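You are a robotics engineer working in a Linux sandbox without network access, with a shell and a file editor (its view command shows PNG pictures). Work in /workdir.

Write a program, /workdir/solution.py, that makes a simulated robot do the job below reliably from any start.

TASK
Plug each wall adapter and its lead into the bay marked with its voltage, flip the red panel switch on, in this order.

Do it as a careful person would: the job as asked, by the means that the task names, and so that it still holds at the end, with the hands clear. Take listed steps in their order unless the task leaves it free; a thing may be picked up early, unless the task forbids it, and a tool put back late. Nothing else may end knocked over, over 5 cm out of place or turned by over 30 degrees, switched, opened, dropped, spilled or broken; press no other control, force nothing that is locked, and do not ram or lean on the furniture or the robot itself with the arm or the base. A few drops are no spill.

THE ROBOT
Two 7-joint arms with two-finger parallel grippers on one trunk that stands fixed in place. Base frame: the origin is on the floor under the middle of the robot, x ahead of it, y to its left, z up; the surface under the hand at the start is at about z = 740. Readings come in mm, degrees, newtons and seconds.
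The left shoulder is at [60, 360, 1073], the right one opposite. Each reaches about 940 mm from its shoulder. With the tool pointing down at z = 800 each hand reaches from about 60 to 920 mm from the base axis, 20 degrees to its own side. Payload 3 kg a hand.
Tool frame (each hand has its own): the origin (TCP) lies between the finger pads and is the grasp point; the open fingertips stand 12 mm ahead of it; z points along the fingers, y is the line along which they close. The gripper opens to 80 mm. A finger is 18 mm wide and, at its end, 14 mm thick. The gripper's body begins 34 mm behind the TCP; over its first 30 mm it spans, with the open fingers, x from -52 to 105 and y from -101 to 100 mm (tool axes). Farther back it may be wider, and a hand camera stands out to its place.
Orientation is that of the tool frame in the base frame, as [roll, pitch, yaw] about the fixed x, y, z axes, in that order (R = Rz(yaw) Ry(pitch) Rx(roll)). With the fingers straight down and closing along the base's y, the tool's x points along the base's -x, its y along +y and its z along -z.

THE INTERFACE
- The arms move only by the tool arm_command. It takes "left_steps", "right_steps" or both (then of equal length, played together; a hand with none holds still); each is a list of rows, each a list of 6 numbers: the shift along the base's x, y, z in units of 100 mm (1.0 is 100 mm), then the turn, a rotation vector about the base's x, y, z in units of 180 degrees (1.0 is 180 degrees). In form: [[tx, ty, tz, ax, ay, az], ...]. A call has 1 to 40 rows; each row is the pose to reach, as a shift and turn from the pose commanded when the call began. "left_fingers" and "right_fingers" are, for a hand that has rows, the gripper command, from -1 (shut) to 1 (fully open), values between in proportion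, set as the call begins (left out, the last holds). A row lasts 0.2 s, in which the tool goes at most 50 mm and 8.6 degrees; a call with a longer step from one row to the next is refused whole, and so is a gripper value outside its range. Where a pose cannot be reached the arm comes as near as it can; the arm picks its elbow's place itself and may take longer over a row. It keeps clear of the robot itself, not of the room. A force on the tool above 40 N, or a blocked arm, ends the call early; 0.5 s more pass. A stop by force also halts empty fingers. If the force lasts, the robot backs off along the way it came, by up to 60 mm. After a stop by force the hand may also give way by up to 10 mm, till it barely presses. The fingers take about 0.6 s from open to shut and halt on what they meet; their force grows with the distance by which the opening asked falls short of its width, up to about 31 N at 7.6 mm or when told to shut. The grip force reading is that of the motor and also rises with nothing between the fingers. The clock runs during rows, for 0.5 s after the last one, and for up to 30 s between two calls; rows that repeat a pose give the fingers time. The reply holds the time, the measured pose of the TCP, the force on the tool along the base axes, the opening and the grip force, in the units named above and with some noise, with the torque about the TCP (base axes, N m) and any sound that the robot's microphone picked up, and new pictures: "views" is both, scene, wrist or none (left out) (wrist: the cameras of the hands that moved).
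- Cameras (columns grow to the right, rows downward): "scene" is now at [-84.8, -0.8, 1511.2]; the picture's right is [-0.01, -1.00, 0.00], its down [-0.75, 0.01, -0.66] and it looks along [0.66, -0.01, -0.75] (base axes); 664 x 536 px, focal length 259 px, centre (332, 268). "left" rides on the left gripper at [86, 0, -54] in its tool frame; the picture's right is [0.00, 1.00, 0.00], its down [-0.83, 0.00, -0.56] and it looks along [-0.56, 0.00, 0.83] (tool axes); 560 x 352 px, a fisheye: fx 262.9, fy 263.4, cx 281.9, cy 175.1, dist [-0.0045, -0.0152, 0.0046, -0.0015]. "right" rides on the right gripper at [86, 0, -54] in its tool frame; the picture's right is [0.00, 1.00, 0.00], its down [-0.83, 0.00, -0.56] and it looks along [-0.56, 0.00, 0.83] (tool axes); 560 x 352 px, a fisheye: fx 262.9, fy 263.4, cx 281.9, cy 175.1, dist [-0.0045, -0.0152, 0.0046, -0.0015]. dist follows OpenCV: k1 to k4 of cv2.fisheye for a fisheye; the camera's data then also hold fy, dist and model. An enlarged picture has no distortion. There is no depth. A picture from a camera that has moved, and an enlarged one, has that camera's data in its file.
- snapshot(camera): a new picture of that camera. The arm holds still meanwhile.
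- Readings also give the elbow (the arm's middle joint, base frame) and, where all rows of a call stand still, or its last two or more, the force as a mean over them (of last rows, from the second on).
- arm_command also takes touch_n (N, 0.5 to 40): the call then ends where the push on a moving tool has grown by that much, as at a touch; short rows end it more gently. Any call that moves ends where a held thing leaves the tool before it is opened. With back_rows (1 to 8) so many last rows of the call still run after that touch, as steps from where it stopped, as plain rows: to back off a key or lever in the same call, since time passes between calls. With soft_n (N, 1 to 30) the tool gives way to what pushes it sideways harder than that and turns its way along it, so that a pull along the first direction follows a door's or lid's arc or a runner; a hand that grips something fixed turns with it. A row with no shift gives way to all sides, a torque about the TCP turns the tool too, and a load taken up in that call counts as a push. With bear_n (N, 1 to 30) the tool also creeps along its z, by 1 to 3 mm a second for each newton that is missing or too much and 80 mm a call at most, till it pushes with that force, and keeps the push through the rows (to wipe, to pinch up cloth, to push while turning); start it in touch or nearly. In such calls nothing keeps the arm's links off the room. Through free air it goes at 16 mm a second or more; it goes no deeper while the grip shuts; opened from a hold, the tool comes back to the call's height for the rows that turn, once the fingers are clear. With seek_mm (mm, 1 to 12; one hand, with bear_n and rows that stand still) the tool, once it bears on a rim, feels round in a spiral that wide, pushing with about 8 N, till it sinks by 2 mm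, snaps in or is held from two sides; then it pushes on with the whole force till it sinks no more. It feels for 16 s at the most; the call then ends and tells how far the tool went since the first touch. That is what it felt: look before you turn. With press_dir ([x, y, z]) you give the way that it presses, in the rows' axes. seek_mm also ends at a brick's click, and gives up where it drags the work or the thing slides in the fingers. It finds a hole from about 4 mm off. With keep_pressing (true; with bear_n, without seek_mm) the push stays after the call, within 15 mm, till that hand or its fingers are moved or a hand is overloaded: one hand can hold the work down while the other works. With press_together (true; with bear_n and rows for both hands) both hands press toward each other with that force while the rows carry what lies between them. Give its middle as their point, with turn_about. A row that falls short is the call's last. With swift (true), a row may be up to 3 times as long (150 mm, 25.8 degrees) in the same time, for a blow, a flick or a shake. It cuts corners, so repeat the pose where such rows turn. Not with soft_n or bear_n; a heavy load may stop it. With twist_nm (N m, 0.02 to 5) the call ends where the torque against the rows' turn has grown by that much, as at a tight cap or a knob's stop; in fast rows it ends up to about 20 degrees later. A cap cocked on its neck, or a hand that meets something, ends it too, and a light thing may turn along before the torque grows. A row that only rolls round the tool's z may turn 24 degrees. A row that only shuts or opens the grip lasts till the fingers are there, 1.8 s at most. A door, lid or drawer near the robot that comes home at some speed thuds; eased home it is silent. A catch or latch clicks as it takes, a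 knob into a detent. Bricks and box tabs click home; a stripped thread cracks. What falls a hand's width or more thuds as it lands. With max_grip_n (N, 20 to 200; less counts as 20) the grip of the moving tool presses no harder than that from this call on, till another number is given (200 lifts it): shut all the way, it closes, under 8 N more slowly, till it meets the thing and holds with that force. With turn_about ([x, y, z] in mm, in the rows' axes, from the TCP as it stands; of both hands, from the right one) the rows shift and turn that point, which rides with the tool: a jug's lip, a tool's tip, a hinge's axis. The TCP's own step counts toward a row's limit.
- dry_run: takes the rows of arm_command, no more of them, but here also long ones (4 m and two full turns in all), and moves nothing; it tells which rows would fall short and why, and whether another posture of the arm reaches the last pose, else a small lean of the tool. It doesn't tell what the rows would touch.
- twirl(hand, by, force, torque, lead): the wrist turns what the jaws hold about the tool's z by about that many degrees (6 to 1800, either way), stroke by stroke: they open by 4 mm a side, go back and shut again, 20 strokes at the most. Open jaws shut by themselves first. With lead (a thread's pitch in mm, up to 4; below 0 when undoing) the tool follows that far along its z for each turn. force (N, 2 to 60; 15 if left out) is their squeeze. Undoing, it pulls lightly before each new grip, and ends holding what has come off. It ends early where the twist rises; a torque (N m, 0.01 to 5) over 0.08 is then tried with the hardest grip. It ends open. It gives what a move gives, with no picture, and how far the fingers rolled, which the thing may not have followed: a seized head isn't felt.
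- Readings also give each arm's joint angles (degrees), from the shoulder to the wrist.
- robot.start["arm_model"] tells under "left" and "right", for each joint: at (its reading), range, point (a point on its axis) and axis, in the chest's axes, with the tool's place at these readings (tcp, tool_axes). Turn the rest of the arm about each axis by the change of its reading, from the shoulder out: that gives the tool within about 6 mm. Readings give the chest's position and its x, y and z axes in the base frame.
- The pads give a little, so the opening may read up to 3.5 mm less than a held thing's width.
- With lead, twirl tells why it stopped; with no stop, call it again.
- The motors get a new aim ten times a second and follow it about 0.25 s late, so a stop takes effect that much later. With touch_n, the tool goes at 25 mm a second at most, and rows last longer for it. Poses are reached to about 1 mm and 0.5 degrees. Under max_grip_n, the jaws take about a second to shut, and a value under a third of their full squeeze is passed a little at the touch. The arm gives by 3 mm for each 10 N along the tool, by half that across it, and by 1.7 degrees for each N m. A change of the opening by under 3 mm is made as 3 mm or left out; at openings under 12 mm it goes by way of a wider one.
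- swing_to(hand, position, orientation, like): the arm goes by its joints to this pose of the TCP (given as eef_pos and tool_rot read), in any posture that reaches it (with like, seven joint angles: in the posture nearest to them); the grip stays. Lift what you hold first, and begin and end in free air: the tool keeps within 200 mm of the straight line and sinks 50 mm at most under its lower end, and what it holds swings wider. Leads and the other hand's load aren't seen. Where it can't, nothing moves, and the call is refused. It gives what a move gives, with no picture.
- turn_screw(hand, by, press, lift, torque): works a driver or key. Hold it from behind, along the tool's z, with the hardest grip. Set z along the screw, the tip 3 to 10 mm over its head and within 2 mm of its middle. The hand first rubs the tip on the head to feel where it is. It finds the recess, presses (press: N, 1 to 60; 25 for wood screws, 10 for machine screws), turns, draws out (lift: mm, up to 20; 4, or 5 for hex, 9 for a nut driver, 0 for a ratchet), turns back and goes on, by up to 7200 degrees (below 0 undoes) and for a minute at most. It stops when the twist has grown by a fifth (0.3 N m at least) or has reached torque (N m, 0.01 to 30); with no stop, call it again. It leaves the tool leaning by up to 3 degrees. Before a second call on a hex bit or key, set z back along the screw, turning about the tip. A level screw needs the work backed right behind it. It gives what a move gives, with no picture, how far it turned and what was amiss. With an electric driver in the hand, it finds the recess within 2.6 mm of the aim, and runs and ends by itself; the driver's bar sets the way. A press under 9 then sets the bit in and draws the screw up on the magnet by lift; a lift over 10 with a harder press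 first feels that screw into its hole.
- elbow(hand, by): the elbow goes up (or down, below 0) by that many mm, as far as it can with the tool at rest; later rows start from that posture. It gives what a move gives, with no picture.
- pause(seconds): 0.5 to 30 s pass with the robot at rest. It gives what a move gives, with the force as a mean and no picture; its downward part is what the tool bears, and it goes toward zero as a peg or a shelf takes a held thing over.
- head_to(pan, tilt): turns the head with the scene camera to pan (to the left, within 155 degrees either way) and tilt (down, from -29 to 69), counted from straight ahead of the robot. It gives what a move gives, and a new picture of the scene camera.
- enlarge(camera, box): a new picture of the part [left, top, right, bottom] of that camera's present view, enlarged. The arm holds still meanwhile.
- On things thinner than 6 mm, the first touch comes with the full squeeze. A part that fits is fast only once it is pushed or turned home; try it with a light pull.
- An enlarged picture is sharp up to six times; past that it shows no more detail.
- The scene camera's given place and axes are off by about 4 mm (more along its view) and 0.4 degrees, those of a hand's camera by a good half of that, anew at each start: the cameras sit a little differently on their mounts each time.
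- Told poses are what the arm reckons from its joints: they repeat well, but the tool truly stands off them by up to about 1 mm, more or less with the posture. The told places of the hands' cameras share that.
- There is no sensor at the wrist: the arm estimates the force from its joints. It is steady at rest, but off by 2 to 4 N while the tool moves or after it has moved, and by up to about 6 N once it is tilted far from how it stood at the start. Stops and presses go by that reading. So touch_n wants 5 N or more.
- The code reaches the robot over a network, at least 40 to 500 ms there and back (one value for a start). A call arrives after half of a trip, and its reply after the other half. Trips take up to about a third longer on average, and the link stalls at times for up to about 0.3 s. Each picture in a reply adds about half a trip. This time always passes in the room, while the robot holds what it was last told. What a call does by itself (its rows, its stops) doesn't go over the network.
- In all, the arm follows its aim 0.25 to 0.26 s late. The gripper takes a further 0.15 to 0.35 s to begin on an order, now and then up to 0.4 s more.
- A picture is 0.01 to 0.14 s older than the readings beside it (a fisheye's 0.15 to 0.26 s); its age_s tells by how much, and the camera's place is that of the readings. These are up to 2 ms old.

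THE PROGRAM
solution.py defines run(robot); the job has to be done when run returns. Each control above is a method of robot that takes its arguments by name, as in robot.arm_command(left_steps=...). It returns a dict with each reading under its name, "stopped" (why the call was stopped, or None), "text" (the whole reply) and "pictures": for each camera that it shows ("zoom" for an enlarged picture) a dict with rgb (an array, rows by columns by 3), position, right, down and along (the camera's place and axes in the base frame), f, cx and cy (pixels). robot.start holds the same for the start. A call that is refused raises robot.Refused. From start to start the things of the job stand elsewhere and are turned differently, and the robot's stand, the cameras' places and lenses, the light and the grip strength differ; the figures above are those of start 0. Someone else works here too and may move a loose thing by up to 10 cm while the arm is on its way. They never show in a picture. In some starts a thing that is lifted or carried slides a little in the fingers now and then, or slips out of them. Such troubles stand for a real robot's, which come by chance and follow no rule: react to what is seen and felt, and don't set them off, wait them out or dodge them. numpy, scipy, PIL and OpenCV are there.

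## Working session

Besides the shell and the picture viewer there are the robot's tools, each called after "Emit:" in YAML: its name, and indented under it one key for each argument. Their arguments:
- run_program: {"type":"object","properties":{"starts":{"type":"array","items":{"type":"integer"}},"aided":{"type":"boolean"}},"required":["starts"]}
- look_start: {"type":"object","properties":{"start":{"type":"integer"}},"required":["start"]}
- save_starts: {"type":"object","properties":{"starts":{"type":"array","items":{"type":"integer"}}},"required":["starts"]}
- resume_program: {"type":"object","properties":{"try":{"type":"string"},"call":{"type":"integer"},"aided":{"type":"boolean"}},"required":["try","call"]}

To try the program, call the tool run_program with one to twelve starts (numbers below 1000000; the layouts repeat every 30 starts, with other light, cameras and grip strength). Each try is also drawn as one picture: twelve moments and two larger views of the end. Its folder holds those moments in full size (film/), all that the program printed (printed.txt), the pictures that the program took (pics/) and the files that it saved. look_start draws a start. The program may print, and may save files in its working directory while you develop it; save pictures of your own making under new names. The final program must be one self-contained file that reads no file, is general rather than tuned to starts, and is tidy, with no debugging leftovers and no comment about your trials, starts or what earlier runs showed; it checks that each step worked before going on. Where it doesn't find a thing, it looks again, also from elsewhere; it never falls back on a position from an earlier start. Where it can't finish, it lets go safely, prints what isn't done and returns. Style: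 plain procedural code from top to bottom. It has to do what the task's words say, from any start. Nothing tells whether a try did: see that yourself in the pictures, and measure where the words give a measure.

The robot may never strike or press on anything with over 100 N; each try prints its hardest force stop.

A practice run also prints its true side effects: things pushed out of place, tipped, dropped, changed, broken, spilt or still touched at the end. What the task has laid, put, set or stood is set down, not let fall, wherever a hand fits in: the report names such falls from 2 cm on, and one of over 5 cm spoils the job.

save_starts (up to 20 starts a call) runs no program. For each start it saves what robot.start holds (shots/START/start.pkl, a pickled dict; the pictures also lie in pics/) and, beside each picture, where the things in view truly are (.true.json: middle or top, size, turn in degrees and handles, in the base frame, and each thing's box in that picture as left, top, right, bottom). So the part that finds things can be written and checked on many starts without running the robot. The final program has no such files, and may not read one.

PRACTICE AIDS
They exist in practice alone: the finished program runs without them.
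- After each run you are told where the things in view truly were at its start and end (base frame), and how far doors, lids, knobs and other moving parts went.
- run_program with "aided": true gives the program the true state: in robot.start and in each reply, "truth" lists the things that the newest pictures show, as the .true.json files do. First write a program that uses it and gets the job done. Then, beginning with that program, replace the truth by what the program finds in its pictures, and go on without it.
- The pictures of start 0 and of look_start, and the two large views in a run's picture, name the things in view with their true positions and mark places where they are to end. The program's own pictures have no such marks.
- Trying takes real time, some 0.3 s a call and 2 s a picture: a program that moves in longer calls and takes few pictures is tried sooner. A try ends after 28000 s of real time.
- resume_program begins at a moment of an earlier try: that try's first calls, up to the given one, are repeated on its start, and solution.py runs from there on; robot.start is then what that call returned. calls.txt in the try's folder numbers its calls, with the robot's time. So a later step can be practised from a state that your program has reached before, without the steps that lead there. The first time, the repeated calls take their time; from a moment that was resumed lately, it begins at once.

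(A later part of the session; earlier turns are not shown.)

```bash
cd /workdir && cat src/c_act.py src/d_dbg.py
```

```text
# ---------------------------------------------------------------- moving and looking

TOOL_TO_HAND = np.diag([1.0, -1.0, -1.0, 1.0])
SIDE = {"left": 1, "right": -1}
MIDDLE_Y = 290.0
TRAVEL_Z = TABLE + 125.0
LIFT = 37.0


class Trouble(Exception):
    """A step didn't work."""


def told_pose(world, hand):
    """The hand's pose in the base frame, from the last readings."""
    T = pose(*world["reply"][hand + "_eef_pos"])
    T[:3, :3] = Rotation.from_euler("xyz", world["reply"][hand + "_tool_rot"], degrees=True).as_matrix()
    return T @ TOOL_TO_HAND


def where(world, hand):
    return inv(world[hand]["frame"]) @ told_pose(world, hand)


def raised(T, z):
    return pose(z=z - T[2, 3]) @ T


def rows_to(world, hand, goals, step):
    start = last = told_pose(world, hand)
    rows = []
    for goal in goals:
        goal = world[hand]["frame"] @ goal
        distance, angle = apart(goal, last)
        count = max(1, math.ceil(distance / step), math.ceil(angle / 7.5))
        turn = Rotation.from_matrix(goal[:3, :3] @ last[:3, :3].T).as_rotvec()
        for share in np.arange(1, count + 1) / count:
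            shift = last[:3, 3] + share * (goal[:3, 3] - last[:3, 3]) - start[:3, 3]
            turned = Rotation.from_rotvec(share * turn) * Rotation.from_matrix(last[:3, :3] @ start[:3, :3].T)
            rows.append([*map(float, shift / 100), *map(float, turned.as_rotvec() / math.pi)])
        last = goal
    return rows


def move(robot, world, hand, *goals, step=40.0, opening=None, **guards):
    """Take the hand through the goals on straight lines. Without a guard, it has to arrive."""
    rows = rows_to(world, hand, goals, step)
    if len(rows) > 40 and len(goals) > 1:
        move(robot, world, hand, goals[0], step=step, opening=opening, **guards)
        return move(robot, world, hand, *goals[1:], step=step, **guards)
    fingers = {} if opening is None else {hand + "_fingers": opening / 40.0 - 1}
    reply = world["reply"] = robot.arm_command(**{hand + "_steps": rows}, **fingers, **guards)
    distance, angle = apart(where(world, hand), goals[-1])
    if reply["stopped"] and "left the tool" in reply["stopped"]:
        raise Trouble("it slipped out of the fingers")
    if not guards and (reply["stopped"] or distance > 8 or angle > 4):
        raise Trouble(f"the {hand} hand ended {distance:.0f} mm and {angle:.0f} degrees off: {reply['stopped']}")
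    return reply


def settle(robot, world, hand, goal):
    """Make up for what the arm has fallen short by."""
    for _ in range(2):
        distance, angle = apart(where(world, hand), goal)
        if distance > 0.5 or angle > 0.4:
            move(robot, world, hand, goal)


def set_fingers(robot, world, hand, opening):
    """Open or shut the fingers where the hand stands, and tell how wide they are then."""
    world["reply"] = robot.arm_command(**{hand + "_steps": [[0.0] * 6], hand + "_fingers": opening / 40.0 - 1})
    return world["reply"][hand + "_width"]


def travel(robot, world, hand, goal, opening=None):
    """Take the empty hand to the goal over the top of everything."""
    now = where(world, hand)
    move(robot, world, hand, raised(now, max(now[2, 3], TRAVEL_Z)), raised(goal, max(goal[2, 3], TRAVEL_Z)), goal,
         opening=opening)


def park(robot, world, hand):
    """Take the hand up and aside, out of the scene camera's way."""
    travel(robot, world, hand, pose(-100, MIDDLE_Y + 370 * SIDE[hand], TABLE + 310, 0, 25))


def enlarge(robot, world, name, points):
    """An enlarged picture of these points, from the scene camera or from a hand's."""
    view = dict(world[name]["view"])
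    carrier = told_pose(world, name) if name in HANDS else np.eye(4)
    view["T"] = inv(world[name]["frame"]) @ carrier @ view["T"] @ nudge(world[name]["mount"])
    size = np.array(view["rgb"].shape[1::-1])
    pixels = np.clip(project(view, points), 0, size)
    half = np.maximum(np.ptp(pixels, axis=0) / 2, 45)
    middle = np.clip((pixels.min(0) + pixels.max(0)) / 2, half, size - half)
    box = [int(round(edge)) for edge in (*(middle - half), *(middle + half))]
    return robot.enlarge(camera=name, box=box)["pictures"]["zoom"]


def look(robot, world, name, points):
    """The same, with its camera in the panel's frame and its pixels classified."""
    cam = camera(enlarge(robot, world, name, points), world[name]["frame"], world[name]["mount"])
    return classify(cam, world[name]["mat"], world["palette"])


def look_at(robot, world, hand, key, T, margin):
    half = TIP[key[0]] * np.array([0.8, 0.5]) + margin
    return look(robot, world, hand, apply(T, grid([-half[0], half[0]], [-half[1], half[1]], [0, 14])))


def half_of_table(side):
    """The corners of the left or right half of the mat and of the panel's face."""
    ys = MIDDLE_Y + side * np.array([-45, 390])
    return np.r_[grid([-350], ys, [TABLE]), grid([0], ys, [TABLE + 124])]


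# ---------------------------------------------------------------- getting one's bearings

def find_panel(robot, world):
    """Find the panel with the scene camera and read the bays' colours; turn the head if it doesn't show."""
    picture = robot.start["pictures"]["scene"]
    for turn in (None, (0, 45), (25, 45), (-25, 45), (0, 30), (0, 60)):
        if turn:
            world["reply"] = robot.head_to(pan=turn[0], tilt=turn[1])
            picture = world["reply"]["pictures"]["scene"]
        score, frame = match_panel(camera(picture), np.arange(400, 950, 8), np.arange(-750, 250, 5), range(-18, 19, 3))
        if score < 0.65:
            continue
        world["scene"] = {"view": camera(picture), "frame": frame, "mount": np.zeros(6)}
        pictures = [enlarge(robot, world, "scene", half_of_table(side)) for side in (1, -1)]
        found = calibrate(pictures, frame)
        if found:
            world["scene"].update(found)
            world["palette"] = read_palette([camera(p, found["frame"], found["mount"]) for p in pictures], found["mat"])
            return
    raise Trouble("the panel wasn't found")


def prepare_hand(robot, world, hand):
    """Turn the hand round, camera toward the panel. Views from before and after tell how the camera sits."""
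    view = camera(robot.start["pictures"][hand], told_pose({"reply": robot.start}, hand))
    world[hand] = {"view": view, "frame": world["scene"]["frame"], "mount": np.zeros(6)}
    side = SIDE[hand]
    for y in MIDDLE_Y + side * np.array([150, 90, 200]):
        holes = grid([0], y + np.array([-150, 0, 150]), HOLE_Z + np.array([-25, 30]))
        turning = [pose(-130, y, TABLE + 210, side * yaw) for yaw in (10, 90, 170)]
        if abs(yaw_of(where(world, hand))) < 90:
            travel(robot, world, hand, turning[0])
            move(robot, world, hand, *turning[1:])
        travel(robot, world, hand, pose(-110, y, TABLE + 140, 180, -20))
        pictures = [enlarge(robot, world, hand, holes)]
        move(robot, world, hand, *turning[:0:-1])
        move(robot, world, hand, pose(-160, y, TABLE + 110, 0, 45))
        pictures.append(enlarge(robot, world, hand, holes))
        found = calibrate(pictures, world[hand]["frame"])
        if found:
            world[hand].update(found)
            return park(robot, world, hand)
    raise Trouble(f"the {hand} hand's camera didn't find the sockets")


def take_stock(world, cams):
    """Add what the pictures show of the things that aren't found yet: first in their sockets, then on the mat."""
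    things = world["things"]
    for key in KEYS:
        if key in things:
            continue
        T = in_socket(max(cams, key=lambda cam: in_view(cam, apply(home(key), grid([-50, 20], [-30, 30], [0]))).sum()), key)
        if T is None:
            adapters = [T for (kind, _), T in things.items() if kind == "adapter"]
            (score, T), cam = max(((search(cam, key, adapters), cam) for cam in cams), key=lambda found: found[0][0])
            T = locate(cam, key, T, 2.5, 6) if score > 0.4 else None
        elif T[0, 3] > HOME_X[key[0]] - 2:
            world["plugged"].add(key)
        if T is not None:
            things[key] = T


def survey(robot, world):
    """Find all things anew with the scene camera, and those that it misses with the hands' cameras."""
    world["things"], world["plugged"] = {}, set()
    world["survey"] = [look(robot, world, "scene", half_of_table(side)) for side in (1, -1)]
    take_stock(world, world["survey"])
    for hand, out in itertools.product(HANDS, (60, 250)):
        if len(world["things"]) < len(KEYS):
            y = MIDDLE_Y + SIDE[hand] * out
            travel(robot, world, hand, pose(-240, y, TABLE + 200, 0, 25), opening=80)
            take_stock(world, [look(robot, world, hand, grid([-300, 0], [y - 150, y + 150], [TABLE]))])
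            park(robot, world, hand)


# ---------------------------------------------------------------- handling

def choose_hand(world, key, goes_in):
    """The hand on whose side the job lies, unless the thing is turned too far for its wrist."""
    T = world["things"][("plug", key[1]) if key[0] == "lead" else key]
    y = (T[1, 3] + home(key)[1, 3]) / 2 if goes_in else T[1, 3]
    left = apply(world["scene"]["frame"], [0, y, 0])[1] > 0
    if abs(yaw_of(T)) > 55:
        left = yaw_of(T) > 0
    return "left" if left else "right"


def choose_grip(world, key, cams):
    """The best free grip on a thing, with the fingertips off the leads if that can be."""
    kind = key[0]
    T = world["things"][key]
    options = []
    for rank, (grip, hit) in enumerate(possible_grips(key, T, world["things"], 0.01)):
        under = footprint(kind, T, grip[0, 3] + np.arange(-6, 14), np.arange(WIDTH[kind] / 2 + 4, OPENING[kind] / 2 + 15))
        if not hit:
            options.append((0.01 * rank + black_share(cams, under) * (kind == "plug"), grip))
    if not options:
        raise Trouble("there is no room for the hand")
    return min(options, key=lambda option: option[0])[1]


def take(robot, world, hand, key):
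    """Look closely, grip the thing, and see how it sits: world["held"] is its pose in the hand's frame."""
    kind = key[0]
    things = world["things"]
    for _ in range(3):
        expected = things[key]
        travel(robot, world, hand, pose(z=62) @ expected @ choose_grip(world, key, world["survey"]), opening=OPENING[kind])
        cam = look_at(robot, world, hand, key, expected, 30)
        T = locate(cam, key, expected, 24, 32)
        if T is None:
            raise Trouble("it isn't where it was")
        things[key] = T
        distance, angle = apart(T, expected)
        if distance < 6 and angle < 10:
            break
    goal = T @ choose_grip(world, key, [cam])
    move(robot, world, hand, pose(z=34) @ goal)
    move(robot, world, hand, goal, touch_n=9)
    if apart(where(world, hand), goal)[0] > 2.0:
        raise Trouble("the fingers met something on the way down")
    width = set_fingers(robot, world, hand, 0)
    if abs(width - WIDTH[kind]) > 1.0:
        raise Trouble(f"the fingers shut to {width} mm")
    T = locate(look_at(robot, world, hand, key, T, 4), key, T, 6, 8)
    if T is None:
        raise Trouble("it doesn't show between the fingers")
    world["held"] = inv(where(world, hand)) @ T


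def check_hold(robot, world, hand, key):
    """See how the thing sits in the fingers now, as it may have slid."""
    now = where(world, hand)
    expected = now @ world["held"]
    cam = look_at(robot, world, hand, key, expected, 6)
    score, T = best_place(cam, key, expected, [0, 2, 4], 12, 24)
    T = fit_edges(cam, key, T, [3, 0.3, 3, 0, 6, 0.5]) if score > 0.35 else None
    if T is None:
        raise Trouble("it doesn't show between the fingers")
    world["held"] = inv(now) @ T


def carry(robot, world, hand, goal):
    """Carry the held thing low over the others to above the goal, going sideways well clear of the sockets."""
    now = where(world, hand)
    end = raised(goal, max(goal[2, 3], now[2, 3] + LIFT) if now[2, 3] < TABLE + 30 else now[2, 3])
    start = raised(now, end[2, 3])
    path = [start, end]
    if abs(end[1, 3] - start[1, 3]) > 5 or apart(start, end)[1] > 5:
        path[1:1] = [pose(min(LANE_X - T[0, 3], 0)) @ T for T in (start, end)]
    move(robot, world, hand, *path, step=25)


def let_go(robot, world, hand, kind):
    """Open the fingers a little and lift them off."""
    set_fingers(robot, world, hand, OPENING[kind])
    world["held"] = None
    move(robot, world, hand, raised(where(world, hand), TRAVEL_Z), step=25)


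def set_aside(robot, world, hand, key):
    """Set the held thing down on a free spot."""
    spot = free_spot(world, key, inv(world["held"]))
    if spot is None:
        raise Trouble("there is no free spot on the mat")
    goal = spot @ inv(world["held"])
    carry(robot, world, hand, goal)
    move(robot, world, hand, pose(z=0.5) @ goal, touch_n=8)
    let_go(robot, world, hand, key[0])


def plug_in(robot, world, hand, key):
    """Push the held thing into its socket, feeling round for the holes if it doesn't slide in at once."""
    kind = key[0]
    length = TIP[kind] + HOME_X[kind]

    def hand_at(depth, y=0.0, z=0.0):
        return home(key) @ pose(depth - length, y, z) @ inv(world["held"])

    def depth():
        return (where(world, hand) @ world["held"])[0, 3] + TIP[kind]

    carry(robot, world, hand, hand_at(-25 if kind == "adapter" else -50))
    check_hold(robot, world, hand, key)
    move(robot, world, hand, raised(hand_at(-5), where(world, hand)[2, 3]), hand_at(-5), step=15)
    for y, z in ((0, 0), (0, 1.5), (0, -1.5), (1.5, 0), (-1.5, 0)):
        settle(robot, world, hand, hand_at(-5, y, z))
        move(robot, world, hand, hand_at(5.5, y, z), step=3, touch_n=14)
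        if depth() > 2.7:
            break
    else:
        raise Trouble("it didn't find the socket")
    move(robot, world, hand, hand_at(length + (7 if kind == "adapter" else 4), y, z), step=4, touch_n=38)
    world["reply"] = robot.pause(seconds=0.5)
    short = length - depth()
    move(robot, world, hand, pose(-3) @ where(world, hand), touch_n=38)
    let_go(robot, world, hand, kind)
    if short > 2:
        raise Trouble(f"it stopped {short:.1f} mm short")


def place_to_pinch(world, key, cam):
    """The hand's pose for pinching a plug's lead where it lies free and runs toward the panel."""
    options = []
    for i, (T, clear) in enumerate(trace_lead(cam, world["things"]["plug", key[1]])):
        grip = next((grip for grip, hit in possible_grips(key, T, world["things"], 3) if not hit), None)
        if grip is not None and clear > 0.5 and T[0, 3] > -300 and abs(yaw_of(T)) < 60:
            crowd = black_share([cam], footprint("lead", T, np.arange(-12, 13), np.arange(4, 23)))
            options.append((i + 500 * crowd + 30 * grip[2, 0], T @ grip))
    if not options:
        raise Trouble("no free stretch of it shows")
    return min(options, key=lambda option: option[0])[1]


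def pull_lead(robot, world, hand, key):
    """Draw a plug that the hand can't get at away from the panel by its lead."""
    plug = world["things"]["plug", key[1]]
    region = grid(plug[0, 3] + np.array([-200, 25]), plug[1, 3] + np.array([-90, 90]), [TABLE])
    travel(robot, world, hand, pose(min(plug[0, 3] - 110, LANE_X), plug[1, 3], TRAVEL_Z + 30, 0, 25), opening=80)
    cam = look(robot, world, hand, region)
    found = locate(cam, ("plug", key[1]), plug, 12, 20)
    plug = world["things"]["plug", key[1]] = plug if found is None else found
    goal = place_to_pinch(world, key, cam)
    travel(robot, world, hand, pose(z=34) @ goal, opening=OPENING["lead"])
    move(robot, world, hand, goal, touch_n=8)
    width = set_fingers(robot, world, hand, 0)
    if not 0.7 < width < 5:
        raise Trouble(f"the fingers shut to {width} mm")
    x, y, z = goal[:3, 3]
    end = pose(x - np.clip(plug[0, 3] - LANE_X, 40, x + 330), y, z + 4, 0, math.degrees(math.asin(goal[2, 0])))
    move(robot, world, hand, pose(z=4) @ goal, end, touch_n=12)
    let_go(robot, world, hand, "lead")


def do_job(robot, world, key, goes_in):
    """Take one thing and plug it in or set it aside. Whatever happens, the hand ends empty and parked."""
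    hand = choose_hand(world, key, goes_in)
    world["held"] = None
    try:
        if key[0] == "lead":
            pull_lead(robot, world, hand, key)
        else:
            take(robot, world, hand, key)
            (plug_in if goes_in else set_aside)(robot, world, hand, key)
    except (Trouble, robot.Refused) as trouble:
        print(f"{name_of(key)}: {trouble}")
        world["failures"][key] = world["failures"].get(key, 0) + 1
        if world["held"] is not None and world["reply"][hand + "_width"] > WIDTH[key[0]] - 3:
            move(robot, world, hand, pose(-12) @ where(world, hand), touch_n=30)
            set_aside(robot, world, hand, key)
        else:
            let_go(robot, world, hand, key[0])
    park(robot, world, hand)


def name_of(key):
    return f"the {key[0]} for bay {key[1] + 1} from the switch"


# ---------------------------------------------------------------- the switch

def switch_cap(angle):
    """The middle of the switch's red cap, with the lever raised by this angle."""
    return np.array([-27 * math.cos(math.radians(angle)), 0, PIVOT_Z + 27 * math.sin(math.radians(angle))])


def switch_is_on(robot, world):
    cam = look(robot, world, "scene", grid([-60, 0], [-60, 60], [TABLE, TABLE + 124]))
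    off, on = (sample(cam, cam["rgb"], switch_cap(angle) + grid([0], [-2, 0, 2], [-2, 0, 2])).mean(0) + 10
               for angle in (-25, 25))
    return on[0] > 1.5 * on[1:].max() and off[0] < 1.5 * off[1:].max()


def flip_switch(robot, world):
    """Pinch the red cap and lift it along its arc."""
    hand = "right"
    arc = [pose(*switch_cap(angle), 0, 30) for angle in (-25, -12, 0, 12, 23)]
    travel(robot, world, hand, pose(z=35) @ arc[0], opening=26)
    move(robot, world, hand, arc[0], touch_n=9)
    if 7 < set_fingers(robot, world, hand, 0) < 14:
        move(robot, world, hand, *arc[1:], step=3, touch_n=25)
    set_fingers(robot, world, hand, 26)
    park(robot, world, hand)


# ---------------------------------------------------------------- the job

def run(robot):
    world = {"reply": robot.start, "plugged": set(), "failures": {}, "bay": None}
    switched = False
    try:
        find_panel(robot, world)
        for hand in HANDS:
            prepare_hand(robot, world, hand)
        survey(robot, world)
        for _ in range(45):
            job = next_job(world)
            if job is None:
                break
            do_job(robot, world, *job)
            survey(robot, world)
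        for _ in range(3):
            if len(world["plugged"]) == len(KEYS) and not switched:
                flip_switch(robot, world)
                switched = switch_is_on(robot, world)
    except (Trouble, robot.Refused) as trouble:
        print("Stopped:", trouble)
    for key in KEYS:
        if key not in world["plugged"]:
            print(f"Not done: {name_of(key)} isn't plugged in")
    print("Done: all is plugged in and the switch is on" if switched else "Not done: the switch isn't on")


# ---- development logging (not part of the final program)
import pickle, time, traceback
_LOG = open("log.txt", "w")
_W = {}
_NAMES = ['19', '15', '12', '9', '5']
def _k(key): return key[0][0].upper() + _NAMES[key[1]] if isinstance(key, tuple) else key
def _p(T):
    if T is None: return "None"
    e = Rotation.from_matrix(T[:3, :3]).as_euler("ZYX", degrees=True)
    return "(%.1f %.1f %.1f y%.1f l%.1f r%.1f)" % (*T[:3, 3], e[0], -e[1], e[2])
def _log(*a):
    print(*a, file=_LOG, flush=True)
class _Robot:
    def __init__(self, r):
        self._r = r; self.start = r.start; self.Refused = r.Refused; self.n = 0
    def __getattr__(self, name):
        f = getattr(self._r, name)
        def call(**kw):
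            self.n += 1
            try:
                rep = f(**kw)
            except self.Refused as e:
                _log(self.n, name, "REFUSED", e); raise
            extra = [l for l in rep.get("text", "").split("\n") if l and not l.startswith(("left", "right", "time", "chest", "head", "picture"))]
            hand = kw.get("hand") or ("left" if "left_steps" in kw else "right" if "right_steps" in kw else _W.get("hand"))
            _W["hand"] = hand
            if hand and hand + "_eef_pos" in rep and hand in _W["w"]:
                T = inv(_W["w"][hand]["frame"]) @ told_pose({"reply": rep}, hand)
                _log(" ", self.n, "t%.0f" % rep["time_s"], name[:3], hand[0], _p(T), "F", rep[hand + "_ft_force"], "w", rep[hand + "_width"], "q", [int(q) for q in rep[hand + "_joint angles"]], {k: v for k, v in kw.items() if "steps" not in k and k != "hand"} or "", extra or "")
            else:
                _log(" ", self.n, name, {k: v for k, v in kw.items() if "steps" not in k}, extra if name == "dry_run" else "")
            if "truth" in rep: _W["truth"] = rep["truth"]
            return rep
        return call
def _wrap(name, after):
    f = globals()[name]
    def g(*a, **kw):
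        r = f(*a, **kw)
        after(r, *a)
        return r
    globals()[name] = g
def _save(world):
    _W.setdefault("states", []).append((_W["robot"].n, {k: ({a: b for a, b in v.items()} if isinstance(v, dict) else set(v) if isinstance(v, set) else v) for k, v in world.items() if k not in ("survey", "reply", "left", "right", "scene")}))
    pickle.dump({"states": _W["states"], "cal": {n: {k: (dict(v, rgb=v["rgb"].astype(np.uint8)) if k == "view" else v) for k, v in world[n].items()} for n in ("left", "right", "scene")}}, open("states.pkl", "wb"))
def _sv(r, robot, world):
    _log("SURVEY", " ".join("%s%s(%.1f %.1f %.0f)" % (_k(k), "*" if k in world["plugged"] else "^" if T[2, 3] > 770 else "", T[0, 3], T[1, 3] - (home(k)[1, 3] if T[2, 3] > 770 else 0), yaw_of(T)) for k, T in world["things"].items()), "MISSING " + str([_k(k) for k in KEYS if k not in world["things"]]) if len(world["things"]) < 10 else "")
    _save(world)
_wrap("survey", _sv)
_wrap("next_job", lambda r, world: _log("JOB", r and (_k(r[0]), r[1:]), "for", _NAMES[world["bay"]] if r else ""))
_wrap("calibrate", lambda r, *a: _log("CAL", r and (_p(r["frame"]), np.round(r["mount"], 2))))
_wrap("take", lambda r, robot, world, hand, key: _log("TAKEN", _k(key), _p(world["things"][key]), "grip", _p(inv(world["held"]))))
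_wrap("check_hold", lambda r, robot, world, hand, key: _log("HOLD", _k(key), "grip", _p(inv(world["held"]))))
_wrap("free_spot", lambda r, *a: _log("SPOT", _p(r)))
_find_panel = find_panel
def find_panel(robot, world):
    _W["w"] = world
    return _find_panel(robot, world)
_print = print
def print(*a, **kw):
    if "file" not in kw: _print("!!", *a, file=_LOG, flush=True)
    _print(*a, **kw)
_run = run
def run(robot):
    _W["robot"] = _Robot(robot)
    try:
        _run(_W["robot"])
    except Exception:
        print(traceback.format_exc())
```

Emit:
run_program:
  starts: [0,1,3]
  aided: true

```text
start 0: the program ran to its end; ended at 295 s after 173 calls; force stops 1, the hardest at 40 N; side effects: none; picture: runs/008_start0/film.png
truly, at the start (base frame, mm): five volt lead middle [434.0, 205.0, 743.0]; five volt wall adapter middle [553.0, 208.0, 754.0], turned -104.0 degrees; five volt barrel plug middle [556.0, 149.0, 745.0], turned -104.0 degrees; nine volt lead middle [449.0, 330.0, 743.0]; nine volt wall adapter middle [563.0, 362.0, 754.0], turned -90.0 degrees; nine volt barrel plug middle [581.0, 306.0, 745.0], turned -90.0 degrees; twelve volt lead middle [432.0, 35.0, 744.0]; twelve volt wall adapter middle [538.0, 88.0, 754.0], turned -79.0 degrees; twelve volt barrel plug middle [566.0, 36.0, 746.0], turned -79.0 degrees; fifteen volt lead middle [483.0, -204.0, 743.0]; fifteen volt wall adapter middle [601.0, -193.0, 754.0], turned -100.0 degrees; fifteen volt barrel plug middle [609.0, -251.0, 745.0], turned -100.0 degrees; nineteen volt lead middle [490.0, -14.0, 744.0]; nineteen volt wall adapter middle [608.0, -30.0, 754.0], turned -113.0 degrees; nineteen volt barrel plug middle [603.0, -88.0, 745.0], turned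 -113.0 degrees; red panel switch middle [674.0, -237.0, 792.0], turned to -25.0 degrees (shut -25.0, open 25.0)
truly, at the end (base frame, mm): five volt lead middle [466.0, 309.0, 750.0]; five volt wall adapter middle [664.0, 324.0, 779.0], turned -90.0 degrees; five volt barrel plug middle [434.0, 200.0, 746.0], turned -106.0 degrees; nine volt lead middle [449.0, 330.0, 743.0]; nine volt wall adapter middle [563.0, 362.0, 754.0], turned -90.0 degrees; nine volt barrel plug middle [581.0, 306.0, 745.0], turned -90.0 degrees; twelve volt lead middle [432.0, 35.0, 744.0]; twelve volt wall adapter middle [538.0, 88.0, 754.0], turned -79.0 degrees; twelve volt barrel plug middle [566.0, 36.0, 746.0], turned -79.0 degrees; fifteen volt lead middle [483.0, -204.0, 743.0]; fifteen volt wall adapter middle [601.0, -193.0, 754.0], turned -100.0 degrees; fifteen volt barrel plug middle [609.0, -251.0, 745.0], turned -100.0 degrees; nineteen volt lead middle [490.0, -14.0, 744.0]; nineteen volt wall adapter middle [608.0, -30.0, 754.0], turned -113.0 degrees; nineteen volt barrel plug middle [603.0, -88.0, 745.0], turned -113.0 degrees; red panel switch middle [674.0, -237.0, 792.0], turned to -25.0 degrees (shut -25.0, open 25.0)
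truly, parts that move: red panel switch turns from -25 (shut) to 25 (open) degrees: -25 at the start, -25 to -25 on the way, -25 at the end
the plug for bay 5 from the switch: it didn't find the socket
the plug for bay 5 from the switch: it didn't find the socket
the lead for bay 5 from the switch: the fingers shut to 10.6 mm
the plug for bay 5 from the switch: it didn't find the socket
the lead for bay 5 from the switch: the left hand ended 39 mm and 0 degrees off: None
Stopped: the left hand ended 300 mm and 0 degrees off: None
Not done: the adapter for bay 1 from the switch isn't plugged in
Not done: the adapter for bay 2 from the switch isn't plugged in
Not done: the adapter for bay 3 from the switch isn't plugged in
Not done: the adapter for bay 4 from the switch isn't plugged in
Not done: the plug for bay 1 from the switch isn't plugged in
Not done: the plug for bay 2 from the switch isn't plugged in
Not done: the plug for bay 3 from the switch isn't plugged in
Not done: the plug for bay 4 from the switch isn't plugged in
Not done: the plug for bay 5 from the switch isn't plugged in
Not done: the switch isn't on

start 1: the program ran to its end; ended at 1134 s after 717 calls; force stops 5, the hardest at 40 N; side effects: fifteen volt lead b is still touched; picture: runs/008_start1/film.png
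truly, at the start (base frame, mm): five volt lead middle [419.0, 170.0, 743.0]; five volt wall adapter middle [534.0, 200.0, 754.0], turned -91.0 degrees; five volt barrel plug middle [551.0, 144.0, 745.0], turned -91.0 degrees; nine volt lead middle [478.0, 277.0, 743.0]; nine volt wall adapter middle [563.0, 360.0, 754.0], turned -61.0 degrees; nine volt barrel plug middle [605.0, 320.0, 745.0], turned -61.0 degrees; twelve volt lead middle [501.0, 58.0, 743.0]; twelve volt wall adapter middle [614.0, 95.0, 754.0], turned -87.0 degrees; twelve volt barrel plug middle [635.0, 40.0, 745.0], turned -87.0 degrees; fifteen volt lead middle [489.0, -163.0, 744.0]; fifteen volt wall adapter middle [613.0, -178.0, 754.0], turned -113.0 degrees; fifteen volt barrel plug middle [597.0, -234.0, 745.0], turned -107.0 degrees; nineteen volt lead middle [475.0, -117.0, 744.0]; nineteen volt wall adapter middle [579.0, -58.0, 754.0], turned -76.0 degrees; nineteen volt barrel plug middle [609.0, -108.0, 745.0], turned -76.0 degrees; red panel switch middle [674.0, -237.0, 792.0], turned to -25.0 degrees (shut -25.0, open 25.0)
truly, at the end (base frame, mm): five volt lead middle [419.0, 170.0, 743.0]; five volt wall adapter middle [534.0, 200.0, 754.0], turned -91.0 degrees; five volt barrel plug middle [551.0, 144.0, 746.0], turned -92.0 degrees; nine volt lead middle [478.0, 277.0, 743.0]; nine volt wall adapter middle [563.0, 360.0, 754.0], turned -61.0 degrees; nine volt barrel plug middle [605.0, 320.0, 745.0], turned -61.0 degrees; twelve volt lead middle [498.0, 88.0, 750.0]; twelve volt wall adapter middle [664.0, 100.0, 779.0], turned -90.0 degrees; twelve volt barrel plug middle [550.0, 37.0, 745.0], turned -70.0 degrees; fifteen volt lead middle [531.0, -81.0, 765.0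]; fifteen volt wall adapter middle [664.0, -12.0, 780.0], turned -90.0 degrees; fifteen volt barrel plug middle [550.0, -89.0, 792.0], turned 90.0 degrees; nineteen volt lead middle [439.0, -138.0, 745.0]; nineteen volt wall adapter middle [535.0, -76.0, 754.0], turned -63.0 degrees; nineteen volt barrel plug middle [570.0, -110.0, 746.0], turned -85.0 degrees; red panel switch middle [674.0, -237.0, 792.0], turned to -25.0 degrees (shut -25.0, open 25.0)
truly, parts that move: red panel switch turns from -25 (shut) to 25 (open) degrees: -25 at the start, -25 to -25 on the way, -25 at the end
the adapter for bay 3 from the switch: it didn't find the socket
the plug for bay 3 from the switch: it didn't find the socket
the plug for bay 3 from the switch: it didn't find the socket
the lead for bay 3 from the switch: no free stretch of it shows
the plug for bay 3 from the switch: it didn't find the socket
the lead for bay 3 from the switch: no free stretch of it shows
the plug for bay 3 from the switch: it didn't find the socket
the lead for bay 3 from the switch: no free stretch of it shows
the plug for bay 3 from the switch: it didn't find the socket
the lead for bay 3 from the switch: no free stretch of it shows
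the plug for bay 3 from the switch: it didn't find the socket
the plug for bay 2 from the switch: it didn't find the socket
the plug for bay 2 from the switch: it didn't find the socket
the lead for bay 2 from the switch: no free stretch of it shows
the plug for bay 2 from the switch: it didn't find the socket
the lead for bay 2 from the switch: the fingers shut to 0.0 mm
the plug for bay 2 from the switch: it didn't find the socket
the lead for bay 2 from the switch: the fingers shut to 0.0 mm
the plug for bay 2 from the switch: it didn't find the socket
Stopped: the right hand ended 131 mm and 1 degrees off: None
Not done: the adapter for bay 1 from the switch isn't plugged in
Not done: the adapter for bay 4 from the switch isn't plugged in
Not done: the adapter for bay 5 from the switch isn't plugged in
Not done: the plug for bay 1 from the switch isn't plugged in
Not done: the plug for bay 2 from the switch isn't plugged in
Not done: the plug for bay 3 from the switch isn't plugged in
Not done: the plug for bay 4 from the switch isn't plugged in
Not done: the plug for bay 5 from the switch isn't plugged in
Not done: the switch isn't on

start 3: the program ran to its end; ended at 163 s after 106 calls; force stops 1, the hardest at 40 N; side effects: twelve volt lead b is still touched; picture: runs/008_start3/film.png
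truly, at the start (base frame, mm): five volt lead middle [425.0, 300.0, 743.0]; five volt wall adapter middle [544.0, 311.0, 754.0], turned -100.0 degrees; five volt barrel plug middle [551.0, 253.0, 745.0], turned -100.0 degrees; nine volt lead middle [443.0, 391.0, 743.0]; nine volt wall adapter middle [541.0, 457.0, 754.0], turned -71.0 degrees; nine volt barrel plug middle [576.0, 410.0, 745.0], turned -71.0 degrees; twelve volt lead middle [438.0, 174.0, 743.0]; twelve volt wall adapter middle [554.0, 196.0, 754.0], turned -95.0 degrees; twelve volt barrel plug middle [568.0, 139.0, 745.0], turned -95.0 degrees; fifteen volt lead middle [435.0, -148.0, 743.0]; fifteen volt wall adapter middle [540.0, -91.0, 754.0], turned -77.0 degrees; fifteen volt barrel plug middle [569.0, -142.0, 745.0], turned -77.0 degrees; nineteen volt lead middle [451.0, -4.0, 743.0]; nineteen volt wall adapter middle [544.0, 70.0, 754.0], turned -67.0 degrees; nineteen volt barrel plug middle [582.0, 26.0, 745.0], turned -67.0 degrees; red panel switch middle [624.0, -137.0, 792.0], turned to -25.0 degrees (shut -25.0, open 25.0)
truly, at the end (base frame, mm): five volt lead middle [425.0, 300.0, 743.0]; five volt wall adapter middle [544.0, 311.0, 754.0], turned -100.0 degrees; five volt barrel plug middle [551.0, 253.0, 745.0], turned -100.0 degrees; nine volt lead middle [443.0, 391.0, 743.0]; nine volt wall adapter middle [541.0, 457.0, 754.0], turned -71.0 degrees; nine volt barrel plug middle [576.0, 410.0, 745.0], turned -71.0 degrees; twelve volt lead middle [454.0, 165.0, 762.0]; twelve volt wall adapter middle [614.0, 200.0, 780.0], turned -90.0 degrees; twelve volt barrel plug middle [493.0, 160.0, 814.0], turned -92.0 degrees; fifteen volt lead middle [435.0, -148.0, 743.0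]; fifteen volt wall adapter middle [540.0, -91.0, 754.0], turned -77.0 degrees; fifteen volt barrel plug middle [569.0, -142.0, 745.0], turned -77.0 degrees; nineteen volt lead middle [451.0, -4.0, 743.0]; nineteen volt wall adapter middle [544.0, 70.0, 754.0], turned -67.0 degrees; nineteen volt barrel plug middle [582.0, 26.0, 745.0], turned -67.0 degrees; red panel switch middle [624.0, -137.0, 792.0], turned to -25.0 degrees (shut -25.0, open 25.0)
truly, parts that move: red panel switch turns from -25 (shut) to 25 (open) degrees: -25 at the start, -25 to -25 on the way, -25 at the end
the plug for bay 3 from the switch: it didn't find the socket
the plug for bay 3 from the switch: it didn't find the socket
Stopped: the left hand ended 9 mm and 0 degrees off: None
Not done: the adapter for bay 1 from the switch isn't plugged in
Not done: the adapter for bay 2 from the switch isn't plugged in
Not done: the adapter for bay 4 from the switch isn't plugged in
Not done: the adapter for bay 5 from the switch isn't plugged in
Not done: the plug for bay 1 from the switch isn't plugged in
Not done: the plug for bay 2 from the switch isn't plugged in
Not done: the plug for bay 3 from the switch isn't plugged in
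Not done: the plug for bay 4 from the switch isn't plugged in
Not done: the plug for bay 5 from the switch isn't plugged in
Not done: the switch isn't on
```

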